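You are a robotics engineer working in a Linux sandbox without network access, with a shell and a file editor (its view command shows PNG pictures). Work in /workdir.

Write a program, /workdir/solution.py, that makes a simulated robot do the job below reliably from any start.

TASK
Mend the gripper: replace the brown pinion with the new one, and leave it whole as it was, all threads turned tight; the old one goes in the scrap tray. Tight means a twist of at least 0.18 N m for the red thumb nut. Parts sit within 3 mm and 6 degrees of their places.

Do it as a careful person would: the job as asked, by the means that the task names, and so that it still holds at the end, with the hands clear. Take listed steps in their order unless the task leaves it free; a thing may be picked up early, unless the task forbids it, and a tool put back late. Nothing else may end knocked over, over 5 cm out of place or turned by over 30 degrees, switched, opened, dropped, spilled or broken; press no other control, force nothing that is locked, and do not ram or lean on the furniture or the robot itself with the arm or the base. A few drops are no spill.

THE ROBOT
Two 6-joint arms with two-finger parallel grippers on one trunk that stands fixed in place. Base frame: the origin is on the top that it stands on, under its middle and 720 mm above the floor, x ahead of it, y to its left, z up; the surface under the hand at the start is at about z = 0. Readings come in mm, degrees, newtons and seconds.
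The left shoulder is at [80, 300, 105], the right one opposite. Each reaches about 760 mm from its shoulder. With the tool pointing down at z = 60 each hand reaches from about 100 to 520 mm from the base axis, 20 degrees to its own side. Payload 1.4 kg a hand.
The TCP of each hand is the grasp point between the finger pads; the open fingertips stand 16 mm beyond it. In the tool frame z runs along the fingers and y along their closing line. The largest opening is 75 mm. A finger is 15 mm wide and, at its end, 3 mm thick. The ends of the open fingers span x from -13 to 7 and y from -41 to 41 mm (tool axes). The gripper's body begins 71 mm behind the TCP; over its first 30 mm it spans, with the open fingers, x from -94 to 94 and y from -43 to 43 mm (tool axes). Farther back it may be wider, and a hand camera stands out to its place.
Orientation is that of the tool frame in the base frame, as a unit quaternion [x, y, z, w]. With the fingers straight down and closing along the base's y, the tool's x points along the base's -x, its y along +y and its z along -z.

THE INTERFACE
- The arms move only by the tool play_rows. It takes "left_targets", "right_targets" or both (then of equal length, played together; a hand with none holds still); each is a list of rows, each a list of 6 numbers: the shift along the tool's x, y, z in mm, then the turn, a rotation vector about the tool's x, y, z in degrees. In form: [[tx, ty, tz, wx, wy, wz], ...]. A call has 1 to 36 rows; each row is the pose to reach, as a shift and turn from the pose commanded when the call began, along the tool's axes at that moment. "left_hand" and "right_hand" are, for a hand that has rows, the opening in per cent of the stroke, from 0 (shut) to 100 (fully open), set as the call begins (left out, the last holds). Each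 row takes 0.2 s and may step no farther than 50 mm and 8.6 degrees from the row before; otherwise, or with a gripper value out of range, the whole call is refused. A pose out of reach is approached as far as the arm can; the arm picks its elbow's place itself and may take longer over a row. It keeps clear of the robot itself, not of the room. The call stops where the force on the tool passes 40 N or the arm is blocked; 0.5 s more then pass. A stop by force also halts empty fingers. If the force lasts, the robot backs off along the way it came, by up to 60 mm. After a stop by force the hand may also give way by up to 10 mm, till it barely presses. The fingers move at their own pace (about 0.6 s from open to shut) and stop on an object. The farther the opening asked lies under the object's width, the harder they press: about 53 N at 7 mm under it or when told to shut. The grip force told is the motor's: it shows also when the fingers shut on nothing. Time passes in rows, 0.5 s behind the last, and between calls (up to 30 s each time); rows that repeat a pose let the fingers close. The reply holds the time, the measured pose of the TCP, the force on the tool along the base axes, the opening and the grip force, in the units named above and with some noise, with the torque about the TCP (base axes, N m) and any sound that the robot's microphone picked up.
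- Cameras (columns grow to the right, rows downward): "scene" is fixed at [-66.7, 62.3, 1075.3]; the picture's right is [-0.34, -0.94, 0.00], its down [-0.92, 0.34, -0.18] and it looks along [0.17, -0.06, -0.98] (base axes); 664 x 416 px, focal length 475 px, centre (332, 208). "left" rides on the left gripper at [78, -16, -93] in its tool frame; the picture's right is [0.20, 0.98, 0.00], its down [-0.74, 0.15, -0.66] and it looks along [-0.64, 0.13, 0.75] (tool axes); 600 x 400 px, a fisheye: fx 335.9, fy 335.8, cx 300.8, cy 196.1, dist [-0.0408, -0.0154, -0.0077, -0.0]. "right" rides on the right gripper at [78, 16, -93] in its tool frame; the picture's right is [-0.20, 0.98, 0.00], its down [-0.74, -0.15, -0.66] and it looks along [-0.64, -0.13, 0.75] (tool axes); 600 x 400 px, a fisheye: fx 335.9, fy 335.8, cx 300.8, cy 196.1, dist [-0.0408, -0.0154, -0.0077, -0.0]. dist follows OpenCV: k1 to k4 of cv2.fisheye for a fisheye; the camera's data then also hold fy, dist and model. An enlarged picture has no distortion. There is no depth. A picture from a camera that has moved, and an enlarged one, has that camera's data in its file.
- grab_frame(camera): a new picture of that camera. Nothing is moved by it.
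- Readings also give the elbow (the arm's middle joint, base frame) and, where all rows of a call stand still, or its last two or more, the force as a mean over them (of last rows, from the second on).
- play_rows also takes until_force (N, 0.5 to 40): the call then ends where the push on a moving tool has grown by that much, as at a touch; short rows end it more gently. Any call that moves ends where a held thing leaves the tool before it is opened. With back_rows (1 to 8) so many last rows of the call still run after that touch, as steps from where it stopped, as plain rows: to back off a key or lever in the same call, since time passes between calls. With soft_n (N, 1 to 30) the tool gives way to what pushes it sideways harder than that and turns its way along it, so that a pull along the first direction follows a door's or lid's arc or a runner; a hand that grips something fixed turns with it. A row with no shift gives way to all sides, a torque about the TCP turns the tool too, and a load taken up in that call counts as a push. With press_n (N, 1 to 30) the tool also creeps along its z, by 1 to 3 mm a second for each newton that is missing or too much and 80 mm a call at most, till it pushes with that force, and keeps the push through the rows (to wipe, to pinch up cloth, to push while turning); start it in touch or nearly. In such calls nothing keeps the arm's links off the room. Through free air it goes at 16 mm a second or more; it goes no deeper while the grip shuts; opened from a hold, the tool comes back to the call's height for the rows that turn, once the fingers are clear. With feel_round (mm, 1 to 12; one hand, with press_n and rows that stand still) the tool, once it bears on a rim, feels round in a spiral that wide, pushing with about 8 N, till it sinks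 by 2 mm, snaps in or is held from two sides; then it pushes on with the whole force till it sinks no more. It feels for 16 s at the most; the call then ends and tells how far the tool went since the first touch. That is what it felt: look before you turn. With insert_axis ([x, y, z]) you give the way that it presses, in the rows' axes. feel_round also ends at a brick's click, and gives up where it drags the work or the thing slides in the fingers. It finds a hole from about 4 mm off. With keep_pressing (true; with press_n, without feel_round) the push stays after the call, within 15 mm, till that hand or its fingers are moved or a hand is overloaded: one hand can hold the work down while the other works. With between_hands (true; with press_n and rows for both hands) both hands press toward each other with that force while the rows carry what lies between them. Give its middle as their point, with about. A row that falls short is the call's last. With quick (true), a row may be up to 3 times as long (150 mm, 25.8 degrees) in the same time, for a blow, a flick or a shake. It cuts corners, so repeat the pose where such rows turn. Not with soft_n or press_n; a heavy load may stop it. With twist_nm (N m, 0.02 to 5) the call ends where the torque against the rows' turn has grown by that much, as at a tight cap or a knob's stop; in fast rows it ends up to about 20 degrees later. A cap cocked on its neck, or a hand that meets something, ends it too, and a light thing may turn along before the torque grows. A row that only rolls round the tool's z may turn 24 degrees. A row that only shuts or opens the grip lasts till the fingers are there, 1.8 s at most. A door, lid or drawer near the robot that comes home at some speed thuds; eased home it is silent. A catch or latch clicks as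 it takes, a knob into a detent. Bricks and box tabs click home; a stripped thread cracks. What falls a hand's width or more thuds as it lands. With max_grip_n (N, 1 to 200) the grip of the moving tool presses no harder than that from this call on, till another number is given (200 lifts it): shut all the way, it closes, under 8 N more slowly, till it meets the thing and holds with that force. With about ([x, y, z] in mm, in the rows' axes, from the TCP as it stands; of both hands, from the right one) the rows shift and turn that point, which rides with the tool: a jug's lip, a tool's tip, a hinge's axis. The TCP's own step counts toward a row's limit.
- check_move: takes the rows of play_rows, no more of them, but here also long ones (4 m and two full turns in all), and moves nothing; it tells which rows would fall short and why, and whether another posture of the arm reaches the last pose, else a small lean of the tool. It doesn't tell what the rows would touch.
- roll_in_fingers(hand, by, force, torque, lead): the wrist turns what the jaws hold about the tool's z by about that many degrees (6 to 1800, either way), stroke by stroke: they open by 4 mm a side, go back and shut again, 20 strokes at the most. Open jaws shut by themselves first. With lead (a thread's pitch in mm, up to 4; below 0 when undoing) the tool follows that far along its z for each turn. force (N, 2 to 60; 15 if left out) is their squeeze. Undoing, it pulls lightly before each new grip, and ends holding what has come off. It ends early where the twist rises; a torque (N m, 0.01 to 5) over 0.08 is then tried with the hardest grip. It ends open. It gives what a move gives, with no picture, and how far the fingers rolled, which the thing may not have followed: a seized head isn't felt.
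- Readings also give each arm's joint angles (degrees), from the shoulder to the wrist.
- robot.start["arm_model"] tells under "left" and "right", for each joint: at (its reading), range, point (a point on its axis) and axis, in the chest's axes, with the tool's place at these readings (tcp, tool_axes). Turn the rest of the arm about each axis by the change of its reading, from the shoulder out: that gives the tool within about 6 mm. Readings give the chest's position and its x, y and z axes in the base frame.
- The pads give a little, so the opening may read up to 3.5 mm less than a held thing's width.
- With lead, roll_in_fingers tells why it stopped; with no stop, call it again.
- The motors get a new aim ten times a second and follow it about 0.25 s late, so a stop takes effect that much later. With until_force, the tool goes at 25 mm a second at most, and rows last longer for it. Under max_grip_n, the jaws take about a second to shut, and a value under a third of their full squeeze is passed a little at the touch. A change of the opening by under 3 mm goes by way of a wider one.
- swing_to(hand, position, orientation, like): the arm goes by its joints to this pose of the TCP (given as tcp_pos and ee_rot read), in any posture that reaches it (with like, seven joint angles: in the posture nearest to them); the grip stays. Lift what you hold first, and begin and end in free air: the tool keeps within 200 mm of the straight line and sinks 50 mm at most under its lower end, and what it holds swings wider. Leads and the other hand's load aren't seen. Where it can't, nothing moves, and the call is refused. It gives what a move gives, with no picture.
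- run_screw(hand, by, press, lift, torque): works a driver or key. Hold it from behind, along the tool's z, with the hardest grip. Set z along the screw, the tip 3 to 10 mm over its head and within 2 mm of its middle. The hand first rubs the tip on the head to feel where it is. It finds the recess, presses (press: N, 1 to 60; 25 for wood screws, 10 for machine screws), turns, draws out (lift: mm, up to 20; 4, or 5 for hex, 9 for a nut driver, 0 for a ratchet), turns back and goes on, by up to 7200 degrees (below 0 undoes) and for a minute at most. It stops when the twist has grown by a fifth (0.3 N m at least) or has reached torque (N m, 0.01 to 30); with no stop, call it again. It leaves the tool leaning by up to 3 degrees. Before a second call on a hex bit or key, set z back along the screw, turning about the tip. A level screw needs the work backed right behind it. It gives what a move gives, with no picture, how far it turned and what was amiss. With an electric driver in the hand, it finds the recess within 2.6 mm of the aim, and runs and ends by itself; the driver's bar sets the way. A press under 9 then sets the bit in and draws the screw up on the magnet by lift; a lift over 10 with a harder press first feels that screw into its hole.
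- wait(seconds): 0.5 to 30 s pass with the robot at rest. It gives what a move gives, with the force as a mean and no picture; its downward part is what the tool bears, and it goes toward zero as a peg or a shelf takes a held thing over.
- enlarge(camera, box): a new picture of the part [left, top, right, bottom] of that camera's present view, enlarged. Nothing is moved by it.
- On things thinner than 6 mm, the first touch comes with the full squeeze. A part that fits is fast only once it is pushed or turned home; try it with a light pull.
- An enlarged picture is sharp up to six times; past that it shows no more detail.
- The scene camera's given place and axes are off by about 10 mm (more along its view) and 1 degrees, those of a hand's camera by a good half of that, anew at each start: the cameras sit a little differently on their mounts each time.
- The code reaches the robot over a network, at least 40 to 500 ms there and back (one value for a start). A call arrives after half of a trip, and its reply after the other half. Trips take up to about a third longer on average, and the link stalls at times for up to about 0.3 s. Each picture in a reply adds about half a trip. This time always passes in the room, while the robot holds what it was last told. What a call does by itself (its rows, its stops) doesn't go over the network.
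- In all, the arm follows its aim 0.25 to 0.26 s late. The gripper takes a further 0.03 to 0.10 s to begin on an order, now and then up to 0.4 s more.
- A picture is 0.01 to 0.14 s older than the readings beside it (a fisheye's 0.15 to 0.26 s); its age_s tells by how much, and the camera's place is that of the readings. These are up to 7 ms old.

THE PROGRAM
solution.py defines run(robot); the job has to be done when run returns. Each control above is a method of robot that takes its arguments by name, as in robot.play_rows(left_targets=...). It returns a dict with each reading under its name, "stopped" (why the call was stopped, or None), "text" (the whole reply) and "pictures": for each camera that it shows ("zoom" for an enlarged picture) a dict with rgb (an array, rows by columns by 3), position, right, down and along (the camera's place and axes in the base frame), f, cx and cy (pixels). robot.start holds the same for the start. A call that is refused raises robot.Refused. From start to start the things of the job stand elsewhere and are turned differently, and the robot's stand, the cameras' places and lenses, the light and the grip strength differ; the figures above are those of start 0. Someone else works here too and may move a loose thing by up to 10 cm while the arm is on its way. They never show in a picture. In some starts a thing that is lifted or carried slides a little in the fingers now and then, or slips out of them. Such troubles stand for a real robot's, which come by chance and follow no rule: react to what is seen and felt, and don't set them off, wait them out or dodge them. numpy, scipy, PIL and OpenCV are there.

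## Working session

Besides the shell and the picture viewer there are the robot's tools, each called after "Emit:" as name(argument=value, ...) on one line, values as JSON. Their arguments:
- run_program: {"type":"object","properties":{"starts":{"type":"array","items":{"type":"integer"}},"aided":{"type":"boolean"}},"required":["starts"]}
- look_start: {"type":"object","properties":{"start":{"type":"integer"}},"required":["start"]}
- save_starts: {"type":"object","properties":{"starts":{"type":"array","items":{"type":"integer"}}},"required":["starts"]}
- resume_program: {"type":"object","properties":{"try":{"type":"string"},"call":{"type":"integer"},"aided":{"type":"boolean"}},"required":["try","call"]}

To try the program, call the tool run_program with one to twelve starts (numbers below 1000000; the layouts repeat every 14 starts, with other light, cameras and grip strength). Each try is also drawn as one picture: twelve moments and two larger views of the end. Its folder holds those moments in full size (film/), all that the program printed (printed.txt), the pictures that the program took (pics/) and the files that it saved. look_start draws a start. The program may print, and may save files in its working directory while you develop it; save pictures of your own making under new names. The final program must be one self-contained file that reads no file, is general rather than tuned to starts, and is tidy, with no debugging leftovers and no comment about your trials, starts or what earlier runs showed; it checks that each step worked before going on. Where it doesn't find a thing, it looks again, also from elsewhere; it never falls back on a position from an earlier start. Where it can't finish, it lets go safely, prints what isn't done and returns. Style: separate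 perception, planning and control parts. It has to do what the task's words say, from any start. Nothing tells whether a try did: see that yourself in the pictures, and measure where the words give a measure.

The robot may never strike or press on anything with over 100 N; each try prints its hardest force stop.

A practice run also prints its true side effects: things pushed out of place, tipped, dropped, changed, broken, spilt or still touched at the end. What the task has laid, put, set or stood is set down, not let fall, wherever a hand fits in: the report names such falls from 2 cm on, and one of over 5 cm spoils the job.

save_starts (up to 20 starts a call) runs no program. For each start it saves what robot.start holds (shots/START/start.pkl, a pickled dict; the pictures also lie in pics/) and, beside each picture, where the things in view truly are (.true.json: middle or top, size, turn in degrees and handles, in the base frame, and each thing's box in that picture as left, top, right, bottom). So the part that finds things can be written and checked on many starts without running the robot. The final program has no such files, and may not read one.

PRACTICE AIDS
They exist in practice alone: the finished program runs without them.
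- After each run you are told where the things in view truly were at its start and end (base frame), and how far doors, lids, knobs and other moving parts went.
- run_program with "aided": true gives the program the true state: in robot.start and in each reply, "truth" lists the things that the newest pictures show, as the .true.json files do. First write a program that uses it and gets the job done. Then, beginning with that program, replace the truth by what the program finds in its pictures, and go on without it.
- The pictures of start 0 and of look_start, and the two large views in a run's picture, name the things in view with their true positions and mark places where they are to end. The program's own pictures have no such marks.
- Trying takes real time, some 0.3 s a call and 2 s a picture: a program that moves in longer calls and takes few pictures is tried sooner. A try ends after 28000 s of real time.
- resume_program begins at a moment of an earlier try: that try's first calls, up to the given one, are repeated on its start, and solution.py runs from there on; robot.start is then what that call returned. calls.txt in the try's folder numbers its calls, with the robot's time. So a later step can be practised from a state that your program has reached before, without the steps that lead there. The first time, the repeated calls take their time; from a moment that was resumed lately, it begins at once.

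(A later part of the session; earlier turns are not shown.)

```bash
cd /workdir && cat src/j_screwing.py src/k_job.py
```

```text
from i_handling import *  # DEV


# =============================================================================
# Control: the thumb nuts
# =============================================================================

class Screwer:
    """Turns a nut by strokes of the whole hand round the nut's axis."""

    THREAD = 6.0        # the nut is free this high over its seat; it rises by 1 mm a turn
    LOWEST = 92.4       # height of the tool at which the fingertips clear the jaws
    OPENING = 38.0
    LIGHT, FIRM = 3.0, 27.0     # N on the nut: to keep it on its thread, and the gripper from turning along
    SLANT = 0.3         # of the firm push, so that it aims between the gripper's feet
    TIGHT = 0.31        # N m as read, of which up to 0.1 is the joints' friction

    def __init__(self, handler, nut):
        self.handler, self.nut = handler, nut
        self.arm, self.eye, self.site = handler.arm, handler.eye, handler.site
        self.low = self.high = None     # the headings between which the hand can turn
        self.rise = 0.0                 # of the nut over its seat

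    @property
    def axis(self):
        return (self.site.body.pose @ self.nut.seat)[:3, 3]

    @property
    def heading(self):
        bearing = self.arm.chain.bearing(self.axis)
        return bearing + wrap(heading_of(self.arm.tool) - bearing)

    @property
    def push(self):
        return self.FIRM * (self.site.body.pose[:3, :3] @ (-self.SLANT * np.sign(self.nut.seat[0, 3]), 0, -1))

    def tool_at(self, heading, lift=0.0):
        x, y, z = self.axis
        return hand_at(x, y, z + max(self.LOWEST - COVER_TOP, NUT.grips[0][2, 3] + self.rise) + lift, heading)

    def set_rise(self, rise):
        self.rise = float(np.clip(rise, 0, self.THREAD))
        self.nut.fitted = flat(z=self.rise) @ self.nut.seat

    def measure(self):
        """See where the gripper stands, and how high the nut over its seat."""
        if not (self.eye.track_body(self.nut) and self.eye.measure_fitted(self.nut)):
            raise Setback("the nut doesn't show on its stud")
        return self.nut.fitted[2, 3] - COVER_TOP

    def find_sweep(self):
        self.low, self.high = self.handler.planner.sweep_of(self.axis, self.LOWEST, self.push)
        note('   sweep', self.low, self.high, 'bearing %.0f' % self.arm.chain.bearing(self.axis))  # DEV
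        if self.high - self.low < NUT.period:
            raise Setback("the hand has no room to turn the nut")

    def surround(self):
        """Bring the open fingers down round the nut."""
        handler, nut = self.handler, self.nut
        handler.approach(self.site.body, lambda: nut.seat @ handler.grip_in_body(nut), NUT.opening)
        self.set_rise(self.measure())
        self.find_sweep()
        self.arm.move(self.tool_at(self.heading, 12), 10)
        self.arm.move(self.tool_at(self.heading), 4)

    def arc(self, angle, step, lift=0.0):
        """Joint readings for a turn of the hand round the nut."""
        path, start = [self.arm.joints], self.heading
        count = int(abs(angle) / step) + 1
        for share in np.arange(1, count + 1) / count:
            path.append(self.arm.joints_for(self.tool_at(start + angle * share, lift * share), path[-1]))
            if path[-1] is None:
                raise Setback("a pose was out of reach")
        return path[1:]

    def take_hold(self, heading, force=30, look=False):
        """Open, go round to a heading and grip the nut again."""
        arm = self.arm
        if arm.opening < self.OPENING - 3:
            arm.grip(self.OPENING)
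        if look:
            self.eye.track_body(self.nut)
        arm.follow(self.arc(heading - self.heading, 14), quick=True)
        note('   hold', difference(self.tool_at(self.heading), arm.tool))  # DEV
        arm.settle(self.tool_at(self.heading), across=1.0, height=1.2, turn=1.0, tries=2)
        arm.grip(0, force)
        if abs(arm.opening - NUT.width) > 3:
            raise Setback("the fingers missed the nut")

    def stroke(self, angle):
        """Turn the held nut anticlockwise by an angle."""
        arm = self.arm
        path = self.arc(angle, 12, np.clip(self.rise + angle / 360, 0, self.THREAD) - self.rise)
        aims = [aim + arm.lean_on(joints, np.array([0, 0, -self.LIGHT])) for joints, aim in zip(path, arm.leads(path))]
        arm.play_aims(aims + aims[-1:], free=False, quick=True)
        self.set_rise(self.rise + angle / 360)
        note('   stroke %.0f rise %.2f' % (angle, self.rise), difference(self.tool_at(self.heading), arm.tool), 'w %.1f tw %.2f' % (arm.opening, arm.twist), 't', arm.reply['time'], tstr(arm.robot.truth))  # DEV

    def run(self, turns):
        """Turn the nut anticlockwise, in strokes of whole lobes, and keep hold of it."""
        lobes, most = round(abs(turns) * 360 / NUT.period), int((self.high - self.low) / NUT.period)
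        count = int(np.ceil(lobes / most))
        for number in range(count):
            angle = np.sign(turns) * NUT.period * ((lobes + number) // count)
            self.take_hold((self.low + self.high - angle) / 2, look=number % 3 == 2)
            self.stroke(angle)

    def press_round(self, steps):
        """Turn the held nut in steps while pressing the gripper onto the bench over its feet; yields each twist."""
        arm = self.arm
        start, joints, turned = arm.tool, arm.joints, 0.0
        for number, step in enumerate(steps):
            turned, last = turned + step, joints
            joints = arm.joints_for(pose(start[:3, 3]) @ flat(yaw=turned) @ pose(-start[:3, 3]) @ start, last)
            lead = arm.friction * np.clip((joints - last) / 0.1, -1, 1)
            press = arm.lean_on(joints, self.push)
            if number == 0:
                arm.play_aims([last + press * share for share in (0.25, 0.5, 0.75, 1)], free=False)
            arm.play_aims([joints + lead + press] * 2, free=False)
            note('   press %.0f twist %.2f j6 lead %.2f' % (turned, arm.twist, arm.aim[5] - arm.joints[5]), arm.force, arm.reply[arm.side + '_ft_torque'], difference(start, arm.tool)[:5], tstr(arm.robot.truth))  # DEV
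            yield arm.twist

    def ease_off(self):
        arm = self.arm
        arm.play_aims([arm.aim + (arm.joints - arm.aim) * share for share in (0.3, 0.6, 0.85, 1)], free=False)

    # ---- off

    def unscrew(self):
        """Run the nut off its stud and lift it."""
        self.surround()
        if self.rise < 1.2:
            self.set_rise(0)
            self.take_hold(max(self.low, self.heading - 20), 60)
            list(self.press_round([15, 15, 15]))
            self.ease_off()
            self.set_rise(45 / 360)
        self.run(self.THREAD - self.rise + 0.2)
        for _ in range(8):
            if self.comes_off():
                return
            self.run(0.6)
        raise Setback("the nut doesn't come off")

    def comes_off(self):
        """Lift the nut a little, and further only if the gripper stays behind."""
        arm, nut, body = self.arm, self.nut, self.site.body
        start, before = arm.tool, body.pose
        self.handler.take(nut)
        for lift in (4, 6, 8):
            if arm.tool[2, 3] - start[2, 3] < 3:
                arm.move(pose((0, 0, lift)) @ start, 1.5, free=False)
        lifted = arm.tool[2, 3] - start[2, 3]
        stays = self.eye.track_body() and self.axis[2] - (before @ nut.seat)[2, 3] < 1.5
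        note('   lifted %.1f' % lifted, stays, tstr(arm.robot.truth))  # DEV
        if not stays or lifted < 2.5:
            arm.move(start, 1.5, free=False)
            body.pose, nut.in_hand = before, None
            self.set_rise(self.THREAD)
            return False
        arm.move(pose((0, 0, 14)) @ start, 4)
        self.handler.check_held(nut)
        return True

    # ---- on

    def start(self):
        """Set the held nut on its stud and screw it on."""
        nut = self.nut
        turn = yaw_of(inverse(nut.seat) @ self.handler.grip_in_body(nut) @ nut.in_hand)
        self.handler.lower_into(nut, flat(z=self.THREAD) @ nut.seat @ flat(yaw=turn))
        nut.in_hand = None
        self.set_rise(self.THREAD)
        self.find_sweep()
        self.stroke(self.low - self.heading)
        self.screw_down()

    def resume(self):
        """Go on with a nut that is on its stud."""
        self.surround()
        self.screw_down()

    def screw_down(self):
        """Run the nut down its stud and turn it tight."""
        if self.rise > 4:
            self.run(2.8 - self.rise)
            self.arm.grip(self.OPENING)
            if self.measure() > 4.8:
                raise Setback("the nut doesn't take the thread")
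        if self.rise > 1:
            self.run(0.8 - self.rise)
        self.tighten()
        self.leave()

    def tighten(self):
        """Turn on step by step till the twist is reached, or stays high for long."""
        spare = max(self.high - self.low - 170, 0)
        first, last = self.high - 0.3 * spare, self.low + 0.7 * spare
        for _ in range(int(1000 / (first - last)) + 1):
            self.take_hold(first, 60, look=True)
            twists = [0.0] * 8

            def steps():
                while self.heading > last + 5:
                    yield -3.5 if max(twists[-2:]) > 0.13 or len(twists) < 10 else -12

            for twist in self.press_round(steps()):
                twists.append(twist)
                if np.mean(twists[-3:]) >= self.TIGHT or min(twists[-8:]) > 0.2:
                    self.ease_off()
                    return self.set_rise(0)
            self.ease_off()
            self.set_rise(self.rise - (first - last) / 360)
        raise Setback("the nut doesn't get tight")

    def leave(self):
        """Let go, and see from above that the nut is down on its seat."""
        self.arm.grip(self.OPENING + 4)
        self.handler.rise(self.LOWEST + 25, 5)
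        self.handler.approach(self.site.body, lambda: self.nut.seat @ self.handler.grip_in_body(self.nut), None)
        if self.measure() > 1.5:
            raise Setback("the nut got tight before it was down")
        self.nut.done = True
from j_screwing import *  # DEV
from harness import checkpoint  # DEV


# =============================================================================
# The job
# =============================================================================

class Job:
    PATIENCE = 6    # setbacks that one step may have

    def __init__(self, robot):
        self.robot, self.site = robot, Site()
        self.handlers = {}
        self.main = self.handler = None     # the hand that does the work, and the one that is out now
        self.scrapper = None                # the hand that reaches the tray

    # ---- getting ready

    def hand(self, side):
        """One side's handler; the first time, it surveys its side of the bench."""
        if side not in self.handlers:
            self.handlers[side] = Handler(Arm(self.robot, side), self.site)
            self.handlers[side].survey()
            self.site.map_bench(self.handlers[side].sights, self.site.DOUBT if self.main else 0)
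        return self.handlers[side]

    def remap(self):
        self.site.bare[:] = False
        for handler in self.handlers.values():
            self.site.map_bench(handler.sights, 0 if handler is self.main else self.site.DOUBT)

    def other_side(self):
        return "left" if self.handler.arm.side == "right" else "right"

    def turn_to(self, side, thing=None):
        """Go on with the hand of that side; if it is to work, it learns its errors on the thing first."""
        if self.handler is not None and self.handler.arm.side != side:
            self.handler.retire()
        self.handler = self.hand(side)
        if thing is not None and not self.handler.calibrated:
            self.handler.calibrate(thing)

    def locate(self, thing):
        """Find a thing in the surveys of one side or both, or else by a search."""
        site = self.site
        thing.pose = site.spot(thing, self.handler.sights)
        if thing.pose is None:
            side = self.handler.arm.side
            if self.other_side() not in self.handlers:
                self.turn_to(self.other_side())
                self.turn_to(side)
            thing.pose = site.spot(thing, self.handlers[self.other_side()].sights)
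        if thing.pose is None:
            self.handler.search(thing)

    def prepare(self, body):
        """Find the things, choose the hand and learn its errors."""
        site = self.site
        if self.main is None:
            self.turn_to("right")
            self.locate(body)
            if body.pose[1, 3] > 0:
                self.turn_to("left")
                found = site.spot(body, self.handler.sights)
                body.pose = body.pose if found is None else found
            self.main = self.scrapper = self.handler
            self.remap()
        self.turn_to(self.main.arm.side, body)
        site.home = body.pose
        self.remap()
        for thing in (site.tray, site.new):
            self.locate(thing)
        self.remap()

    def make_room(self, body):
        """Shift the whole gripper a little if the hand couldn't turn round its nuts."""
        if self.main.planner.better_place() is not None:
            self.main.shift_body(self.main.planner.better_place)
        body.done = True

    # ---- the parts

    @staticmethod
    def any_grips(part):
        """The grips that serve on the bench, leaning ones too."""
        grips = part.kind.grips[:2] + [flat(yaw=30) @ part.kind.grips[1]] * (part.kind.period == 90)
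        return [(0.5 * abs(lean), flat(z=0.07 * abs(lean)) @ grip @ pose((0, 0, 11), (0, lean, 0)) @ flat(z=-11))
                for grip in grips for lean in (0, 15, -15, 30, -30)]

    def fetch(self, part, grips):
        """Pick a part up off the bench: by one of these grips, else by any, else with the other hand."""
        for options in (grips, self.any_grips(part)):
            try:
                return self.handler.pick_up(part, options)
            except OutOfReach:
                pass
        self.turn_to(self.other_side(), part)
        self.handler.pick_up(part, self.any_grips(part))

    def remove(self, part):
        site = self.site
        if part.fitted is not None:
            self.turn_to(self.main.arm.side)
            if part.kind is NUT:
                Screwer(self.main, part).unscrew()
            else:
                self.main.pull_out(part)
        if part is not site.old:
            return self.handler.put_down(part)
        if part.in_hand is None and not site.in_tray(part.pose[:3, 3], -12):
            self.turn_to(self.scrapper.arm.side, part)
            self.fetch(part, [])
        if part.in_hand is not None:
            try:
                self.handler.scrap(part)
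            except OutOfReach:
                self.handler.put_down(part, shared=True)
                self.turn_to(self.other_side(), part)
                self.scrapper = self.handler
                return
        part.done = True

    def replace(self, part):
        main = self.main
        if part.in_hand is None:
            self.turn_to(main.arm.side)
        if part.pose is not None:
            self.fetch(part, [(0, main.grip_in_body(part))])
        elif part.fitted is not None and part.kind is NUT:
            return Screwer(main, part).resume()
        elif part.fitted is not None and not main.sits_right(part):
            main.pull_out(part)
        if part.in_hand is not None:
            if self.handler is not main or not main.holds_well(part):
                return self.handler.put_down(part, shared=self.handler is not main)
            if part.kind is NUT:
                return Screwer(main, part).start()
            main.fit_in(part)
        part.done = True

    def put_back(self, body):
        """Slide the gripper back to where it stood."""
        self.turn_to(self.main.arm.side)
        self.main.shift_body(lambda: self.site.home)
        self.site.home = None

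    # ---- the order of work

    def steps_left(self):
        """What is still to do, in order: a description, a function and the thing to call it with."""
        site, steps = self.site, []
        if site.tray.pose is None or (site.new.pose is None and not site.body.done):
            steps.append(("find the gripper, the new pinion and the tray", self.prepare, site.body))
        if not site.body.done:
            steps.append(("make room round the gripper", self.make_room, site.body))
        if not site.old.done:
            steps += [(f"take out the {part.name}", self.remove, part) for part in (*site.nuts, site.cover, *site.jaws)
                      if part.pose is None]
            steps.append((f"take the {site.old.name} to the tray", self.remove, site.old))
        steps += [(f"put in the {part.name}", self.replace, part)
                  for part in (site.new, *site.jaws[::-1], site.cover, *site.nuts[::-1]) if not part.done]
        if not steps and site.home is not None:
            if distance(site.home, site.body.pose) > 35 or abs(yaw_of(inverse(site.home) @ site.body.pose)) > 20:
                steps.append(("slide the gripper back to its place", self.put_back, site.body))
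        return steps

    def recover(self, thing):
        """Get the hand clear after a setback, and see again where the part in work is."""
        if self.handler is not None:
            self.handler.get_clear()
        if thing is not self.site.body and thing.in_hand is None:
            self.handler.find_again(thing)

    def work(self):
        """Do step after step; a step that fails, or leads nowhere, is tried again a few times."""
        tries, troubled, last_trouble = {}, None, "it led nowhere"
        while steps := self.steps_left():
            description, action, thing = troubled or steps[0]
            checkpoint(self, description)  # DEV
            tries[thing, action] = tries.get((thing, action), 0) + 1
            if tries[thing, action] > 2 * self.PATIENCE:
                raise Setback(f"could not {description}: {last_trouble}")
            try:
                if troubled:
                    self.recover(thing)
                    troubled = None
                else:
                    action(thing)
            except (Setback, self.robot.Refused) as trouble:
                note('!! setback', description, '|', trouble, '|', tstr(self.robot.truth, None))  # DEV
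                troubled, last_trouble = (description, action, thing), trouble

    def wind_up(self):
        """Put down what is still held, and take the hand out of the way."""
        handler = self.handler
        for attempt in (handler.get_clear, lambda: self.site.held and handler.put_down(self.site.held), handler.go_aloft):
            try:
                attempt()
            except (Setback, self.robot.Refused):
                pass


def run(robot):
    job = Job(robot)
    try:
        job.work()
        print("The gripper is mended, and the brown pinion is in the scrap tray.")
    except Setback as trouble:
        print(f"Stopped: {trouble}.")
        print("Not done:", "; ".join(description for description, _, _ in job.steps_left()))
    if job.handler is not None:
        job.wind_up()
```

```bash
cd /workdir && cat harness.py mkdev.py show.py moved.py /tmp/ed.py; cat tools.py; cat t26.py; ls; ls runs | tail -30
```

```text
import os; os.environ["OPENBLAS_NUM_THREADS"]="1"
import sys,pickle,time
sys.path.insert(0,'/workdir/src')
import numpy as np
np.set_printoptions(precision=2,suppress=True,linewidth=200)
def note(*a):
    with open('log.txt','a') as f: print(*a,file=f)
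class Rec:
    """records every call (for offline study) and counts them"""
    def __init__(s,robot,n=0): s._r=robot;s.start=robot.start;s.Refused=robot.Refused;s.n=n;s.last=robot.start;s.truth=robot.start.get('truth');s.seen={}
    def __getattr__(s,k):
        if k.startswith('_'): raise AttributeError(k)
        f=getattr(s._r,k)
        def g(**a):
            s.n+=1
            r=f(**a);s.last=r if 'time' in r else s.last
            if 'truth' in r: s.truth=r['truth']
            ex=[x for x in r['text'].split('\n') if not x.startswith(('left_','right_','chest','left joints','right joints','time:','taken')) and 'of its own' not in x]
            if ex or r.get('stopped'): note('   #%d'%s.n,k,r.get('stopped'),ex)
            with open('calls.pkl','ab') as fh: pickle.dump((s.n,k,a,{x:y for x,y in r.items() if x!='pictures'}),fh)
            return r
        return g
    def __getstate__(s): return {'n':s.n}
    def __setstate__(s,d): s.__dict__.update(d)
def thing(truth,name): return [t for t in truth if t['name']==name]
def tstr(truth,names=('gripper body','red thumb nut')):
    return '; '.join("%s %.0f,%.0f,%.0f y%.0f%s"%(t['name'].split()[-1][:4],*t['centre'],t['yaw'],' t%s'%t['tilt'] if t['tilt'] else '') for t in truth or [] if (t['name'] in names if names else 'centre' in t and t['name']!='leaflet'))
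def save(name,obj): pickle.dump(obj,open(name+'.pkl','wb'))
def keep(view,**k):
    view._slopes={};view._edge_maps={}
    with open('views.pkl','ab') as fh: pickle.dump(dict(view=view,**k),fh)
def readall(p):
    out=[]
    with open(p,'rb') as f:
        while True:
            try:
                out.append(pickle.load(f))
                if isinstance(out[-1],dict) and 'view' in out[-1]: out[-1]["view"].forget()
            except EOFError: return out
T0=time.time()
def trace(eye,view,label,items=(),expected=None,**k):
    from a_geometry import six,inverse
    a=eye.arm
    for shape,fit in items:
        note('  #%d %s s%.2f n%d'%(a.robot.n,label,fit.score,fit.count),'' if expected is None else six(inverse(expected)@a.camera@fit.placed))
    import copy;v=copy.copy(view);v.forget()
    if 'sight' in k: k={}
    with open('views.pkl','ab') as fh: pickle.dump(dict(view=v,kind=label,n=a.robot.n,items=[(s,f.placed) for s,f in items],camera=a.camera,mount=a.calibration.mount(),w=a.opening,side=a.side,joints=a.joints,truth=a.robot.truth),fh)
def checkpoint(job,label):
    r=job.robot
    note('== #%d t%.0f real%.0f cpu%.0f mem%.0f'%(r.n,r.last.get('time',0),time.time()-T0,time.process_time(),__import__('resource').getrusage(0).ru_maxrss/1e3),label,'|',tstr(r.truth,None))
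    for s in [s for h in job.handlers.values() for s in h.sights]: s.view.forget()
    for h in job.handlers.values():
        if hasattr(h.eye,'view'): h.eye.view.forget()
    with open('st%d.pkl'%r.n,'wb') as fh: KindPickler(fh).dump(job)
KINDS=('BODY','TRAY','NUT','COVER','JAW','NEW_PINION','OLD_PINION')
class KindPickler(pickle.Pickler):
    def persistent_id(s,o):
        import b_parts
        if isinstance(o,b_parts.Kind): return [k for k in KINDS if getattr(b_parts,k) is o][0]
        if isinstance(o,Rec): return ('robot',o.n)
def restore_job(robot,path):
    import b_parts
    rec=Rec(robot)
    class U(pickle.Unpickler):
        def persistent_load(s,k):
            if isinstance(k,tuple): rec.n=k[1];return rec
            return getattr(b_parts,k)
    return U(open('/workdir/runs/'+path,'rb')).load()
import cv2 as _cv2; _cv2.setNumThreads(1)
import sys
body="    job=restore_job(robot,%r);job.work()"%sys.argv[1] if len(sys.argv)>1 else "    k_job.run(Rec(robot))"
open('/workdir/solution.py','w').write("import sys; sys.path.insert(0,'/workdir')\nfrom harness import *\nimport k_job\ndef run(robot):\n"+body+"\n")
"show.py RUN n1 n2 ... : overlays of the traced views at these call numbers (a-b for ranges)"
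from harness import *
from tools import *
import k_job
want=set()
for a in sys.argv[2:]:
    lo,_,hi=a.partition('-');want|=set(range(int(lo),int(hi or lo)+1))
by={}
with open(f'runs/{sys.argv[1]}/views.pkl','rb') as f:
    while True:
        try: d=pickle.load(f)
        except EOFError: break
        if d['n'] in want: by.setdefault(d['n'],[]).append(d)
ims=[];size=600 if len(by)<=2 else 400 if len(by)<=9 else 300
for n,L in by.items():
    im=overlay(L[0]['view'],[i for d in L for i in d['items']],hand_shape(L[0]['w']).placed(inverse(L[0]['mount'])),gain=1.4) if 0 else overlay(L[0]['view'],[i for d in L for i in d['items']],k_job.hand_shape(L[0]['w']).placed(inverse(L[0]['mount'])),gain=1.4,scale=size/600 if 0 else 1)
    k=size/max(im.shape[:2]);im=cv2.resize(im,None,fx=k,fy=k,interpolation=cv2.INTER_AREA);cv2.putText(im,'%d %s'%(n,L[0]['kind']),(4,14),0,.45,(255,255,0),1);ims.append(im)
sheet(ims,'/tmp/m.png',1200//size)
"moved.py RUN..: when things that aren't being handled moved"
from harness import *
for run in sys.argv[1:]:
    last={};out=[]
    for n,k,a,r in readall(f'runs/{run}/calls.pkl'):
        for t in r.get('truth') or []:
            if t['name'] in('leaflet','scrap tray','gripper body'):
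                v=np.r_[t['centre'],t['yaw'],t['tilt']];l=last.setdefault(t['name'],v)
                if np.abs(v-l)[:3].max()>=3 or abs((v[3]-l[3]+180)%360-180)>=3 or abs(v[4]-l[4])>=3: out.append('#%d %s %s'%(n,t['name'][:4],(v-l).astype(int).tolist()));last[t['name']]=v
    print(run,'; '.join(out)[:900])
def sub(path,old,new,cnt=1):
    path='/workdir/src/'+path
    s=open(path).read(); assert old in s,(path,old); open(path,'w').write(s.replace(old,new,cnt))
def between(path,a,b,new):
    path='/workdir/src/'+path
    s=open(path).read(); i=s.index(a); j=s.index(b,i) if b else len(s); open(path,'w').write(s[:i]+new+s[j:])
import sys; sys.path.insert(0,'/workdir/src')
from scipy.optimize import least_squares
import pickle, cv2, numpy as np
from a_geometry import *
from c_view import *
from PIL import Image
np.set_printoptions(precision=2,suppress=True,linewidth=160)
def overlay(view,items,screen=None,scale=1,spacing=4.0,gain=1.0):
    im=np.clip(255*(view.rgb/255.)**(1/gain),0,255).astype(np.uint8)
    im=cv2.resize(im,None,fx=scale,fy=scale,interpolation=cv2.INTER_CUBIC)
    cols=[(0,255,0),(255,0,255),(0,255,255),(255,255,0),(255,128,0)]
    for k,(shape,T) in enumerate(items):
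        _,_,p,t=visible_edges(view,shape,T,screen,spacing)
        for u in (view.project(apply(T,p))+.5)*scale-.5:
            im[int(round(u[1])),int(round(u[0]))]=cols[k%5]
            if scale>1: cv2.circle(im,(int(round(u[0])),int(round(u[1]))),1,cols[k%5],-1)
    return im
def sheet(ims,out='/tmp/m.png',cols=3):
    w=max(i.shape[1] for i in ims);h=max(i.shape[0] for i in ims)
    W=np.zeros((h*((len(ims)+cols-1)//cols),w*min(cols,len(ims)),3),np.uint8)
    for j,im in enumerate(ims): W[h*(j//cols):h*(j//cols)+im.shape[0],w*(j%cols):w*(j%cols)+im.shape[1]]=im
    Image.fromarray(W).save(out)
def rectify(view,T,z,xr,yr,s=6,grid=5,gain=1.0,plane='xy'):
    xs=np.arange(xr[0],xr[1],1/s);ys=np.arange(yr[1],yr[0],-1/s)
    X,Y=np.meshgrid(xs,ys);Z=np.full_like(X,z)
    P={'xy':np.stack([X,Y,Z],-1),'xz':np.stack([X,Z,Y],-1),'yz':np.stack([Z,X,Y],-1)}[plane]
    uv=view.project(apply(T,P)).astype(np.float32)
    im=cv2.remap(view.rgb,uv,None,cv2.INTER_CUBIC)
    im=np.clip(255*(im/255.)**(1/gain),0,255).astype(np.uint8)
    if grid:
        for x in np.arange(np.ceil(xr[0]/grid)*grid,xr[1],grid):
            for y in np.arange(np.ceil(yr[0]/grid)*grid,yr[1],grid):
                u=(int(round((x-xr[0])*s)),int(round((yr[1]-y)*s)));cv2.circle(im,u,1 if (x%(2*grid) or y%(2*grid)) else 2,(0,255,0),-1)
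            if x%(2*grid)==0: cv2.putText(im,f'{x:.0f}',(int((x-xr[0])*s)-8,12),0,.4,(255,255,0),1)
        for y in np.arange(np.ceil(yr[0]/grid)*grid,yr[1],grid):
            if y%(2*grid)==0: cv2.putText(im,f'{y:.0f}',(0,int((yr[1]-y)*s)+4),0,.4,(255,255,0),1)
    return im
def load(run):
    L=pickle.load(open(f'/workdir/runs/{run}/log.pkl','rb'));out=[];last=None
    for l in L:
        if l['kind']=='move': last=l['r']
        else:
            v=View(list(l['r']['pictures'].values())[0]);v.reading=last;v.truth=l['r'].get('truth');out.append(v)
    return out
def tpose(truth,name,k=0):
    t=[t for t in truth if t['name']==name][k];return flat(t['centre'][0],t['centre'][1],0,t['yaw'])
def fit_dims(build,P,free,obs,reaches=(8,6,4,3,2,2),fixed_pose=(),verbose=True,prior=3.0):
    """build(P)->dict name->Shape ; obs: list of [view,name,T,screen]; refines P[free] and every T"""
    P=dict(P);P0=dict(P)
    nud=[unsix(r*0.01) for r in np.eye(6)]
    for reach in reaches:
        S=build(P);Sd=[build({**P,k:P[k]+0.01}) for k in free]
        n=len(free)+6*len(obs);rows=[];offs=[];tr=[]
        for j,(v,name,T,scr) in enumerate(obs):
            idx,sh,p,t=visible_edges(v,S[name],T,scr,4.0)
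            px,nm=edge_normals(v,T,p,t);o,w=edge_pull(v,px,nm,reach,1.2)
            J=np.zeros((len(p),n))
            for a,s in enumerate(Sd): J[:,a]=((v.project(apply(T,s[name].points(idx,sh)[0]))-px)*nm).sum(1)/.01
            if j not in fixed_pose:
                for a in range(6): J[:,len(free)+6*j+a]=((v.project(apply(T@nud[a],p))-px)*nm).sum(1)/.01
            rows.append(J);offs.append(o);tr.append(w)
        J=np.vstack(rows);o=np.concatenate(offs);w0=np.concatenate(tr);x=np.zeros(n)
        K=np.diag([1/(prior.get(k,3) if isinstance(prior,dict) else prior)**2 for k in free]+[1/10**2]*6*len(obs));st=np.r_[[P[k]-P0[k] for k in free],np.zeros(6*len(obs))]
        for _ in range(5):
            w=w0/(1+((o-J@x)/(.3*reach))**2)/4;H=J.T@(J*w[:,None])+K;x=np.linalg.solve(H,J.T@(w*o)-K@st)
        for a,k in enumerate(free):P[k]+=x[a]
        for j in range(len(obs)):obs[j][2]=obs[j][2]@unsix(x[len(free)+6*j:][:6])
    sd=np.sqrt(np.diag(np.linalg.inv(H)))
    if verbose: print(' '.join(f'{k}={P[k]:.2f}±{sd[a]:.2f}' for a,k in enumerate(free)),'| score %.2f rms %.2f'%(w0.mean(),np.sqrt((w*(o-J@x)**2).sum()/w.sum())))
    return P
def nutinit(v,T):
    r=v.rgb.astype(int);m=((r[...,0]>2.0*r[...,1])&(r[...,0]>70)).astype(np.uint8)
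    n,lab,st,cen=cv2.connectedComponentsWithStats(m);k=np.argsort(-st[1:,4])[:2]+1
    best=None
    for o in (k,k[::-1]):
        f=lambda x:np.r_[(v.project(apply(T@unsix(x),[[58,0,82],[-58,0,82]]))-cen[o]).ravel(),x*[.1,.1,.1,1,1,.3]]
        rr=least_squares(f,np.zeros(6))
        if best is None or rr.cost<best.cost:best=rr
    return T@unsix(best.x)
from harness import *
from tools import *
import k_job,glob
R=type('R',(),{'start':{},'Refused':Exception})()
ims=[]
for run in sorted(glob.glob('runs/025_*')):
    n=sorted(int(p.split('/st')[-1][:-4]) for p in glob.glob(run+'/st*.pkl'))[1]
    job=restore_job(R,run[5:]+'/st%d.pkl'%n);s=job.site
    L=[t for _,_,_,r in readall(run+'/calls.pkl')[:60] for t in r.get('truth') or [] if t['name']=='leaflet'][0]
    print(run,L['centre'],L['size'],L['yaw'])
    h=job.main.planner.heights();im=cv2.applyColorMap(np.clip(h/270*255,0,255).astype(np.uint8),cv2.COLORMAP_VIRIDIS)[...,::-1].copy();im[h==0]=(255,255,255)
    P=apply(flat(*L['centre'][:2],0,L['yaw']),at_height(rectangle(-210,210,-96.5,96.5),0))
    cv2.polylines(im,[np.stack(s.cells(P)[::-1],1).astype(np.int32)],True,(255,0,0),1)
    im=im[30:230][::-1,::-1].copy();cv2.putText(im,run[-2:],(4,14),0,.5,(255,0,0),1);ims.append(im)
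sheet(ims,cols=3)
__pycache__
calls.py
dev.py
exp.py
harness.py
mkdev.py
mont.py
moved.py
pics
runs
shots
show.py
solution.py
src
start0
t1.py
t10.py
t11.py
t12.py
t13.py
t14.py
t15.py
t16.py
t17.py
t18.py
t19.py
t2.py
t20.py
t21.py
t22.py
t23.py
t24.py
t25.py
t26.py
t27.py
t28.py
t3.py
t4.py
t5.py
t6.py
t7.py
t8.py
t9.py
tools.py
015_start4
016_start4
017_start4
018_start12
018_start2
019_start1
020_start1
021_start4
022_start4
023_start4
024_start14
024_start15
024_start16
024_start19
024_start22
024_start23
024_start25
024_start26
025_start14
025_start17
025_start18
025_start19
025_start20
025_start21
025_start22
025_start23
025_start24
025_start25
025_start27
025_start40
```

```bash
cd /workdir; ls runs/025_start14 | head -40; grep -c . runs/025_start14/log.txt; grep '^==' runs/025_start14/log.txt | cut -c1-90
```

```text
calls.pkl
calls.txt
film
film.png
log.txt
pics
printed.txt
solution.py
st0.pkl
st157.pkl
st240.pkl
st271.pkl
st300.pkl
st329.pkl
st357.pkl
st389.pkl
st438.pkl
st474.pkl
st514.pkl
st54.pkl
st643.pkl
st66.pkl
views.pkl
509
== #0 t0 real1 cpu1 mem92 find the gripper, the new pinion and the tray | body 198,-205,31
== #54 t95 real143 cpu13 mem186 make room round the gripper | body 198,-205,31 y-2; pini 4
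== #66 t117 real175 cpu15 mem186 take out the thumb nut | body 198,-205,31 y-2; pini 49,-5
== #157 t295 real482 cpu24 mem186 take out the thumb nut | body 200,-208,31 y3; pini 49,-5
== #240 t462 real727 cpu32 mem186 take out the cover | body 199,-208,31 y2; pini 49,-535,5
== #271 t503 real774 cpu35 mem186 take out the jaw | body 199,-208,31 y2; pini 49,-535,5 y
== #300 t541 real816 cpu37 mem186 take out the jaw | body 199,-208,31 y2; pini 49,-535,5 y
== #329 t578 real853 cpu39 mem186 take the brown pinion to the tray | body 199,-208,31 y2;
== #357 t617 real897 cpu42 mem186 put in the new pinion | body 199,-208,31 y2; pini 49,-53
== #389 t669 real954 cpu47 mem186 put in the jaw | body 199,-208,31 y2; pini 199,-208,33 y
== #438 t730 real1030 cpu54 mem189 put in the jaw | body 199,-208,31 y2; pini 199,-207,33 
== #474 t775 real1086 cpu59 mem189 put in the cover | body 199,-208,31 y2; pini 199,-207,3
== #514 t826 real1146 cpu64 mem189 put in the thumb nut | body 199,-208,31 y2; pini 199,-2
== #643 t1043 real1507 cpu77 mem189 put in the thumb nut | body 195,-213,31 y-5; pini 194,
```

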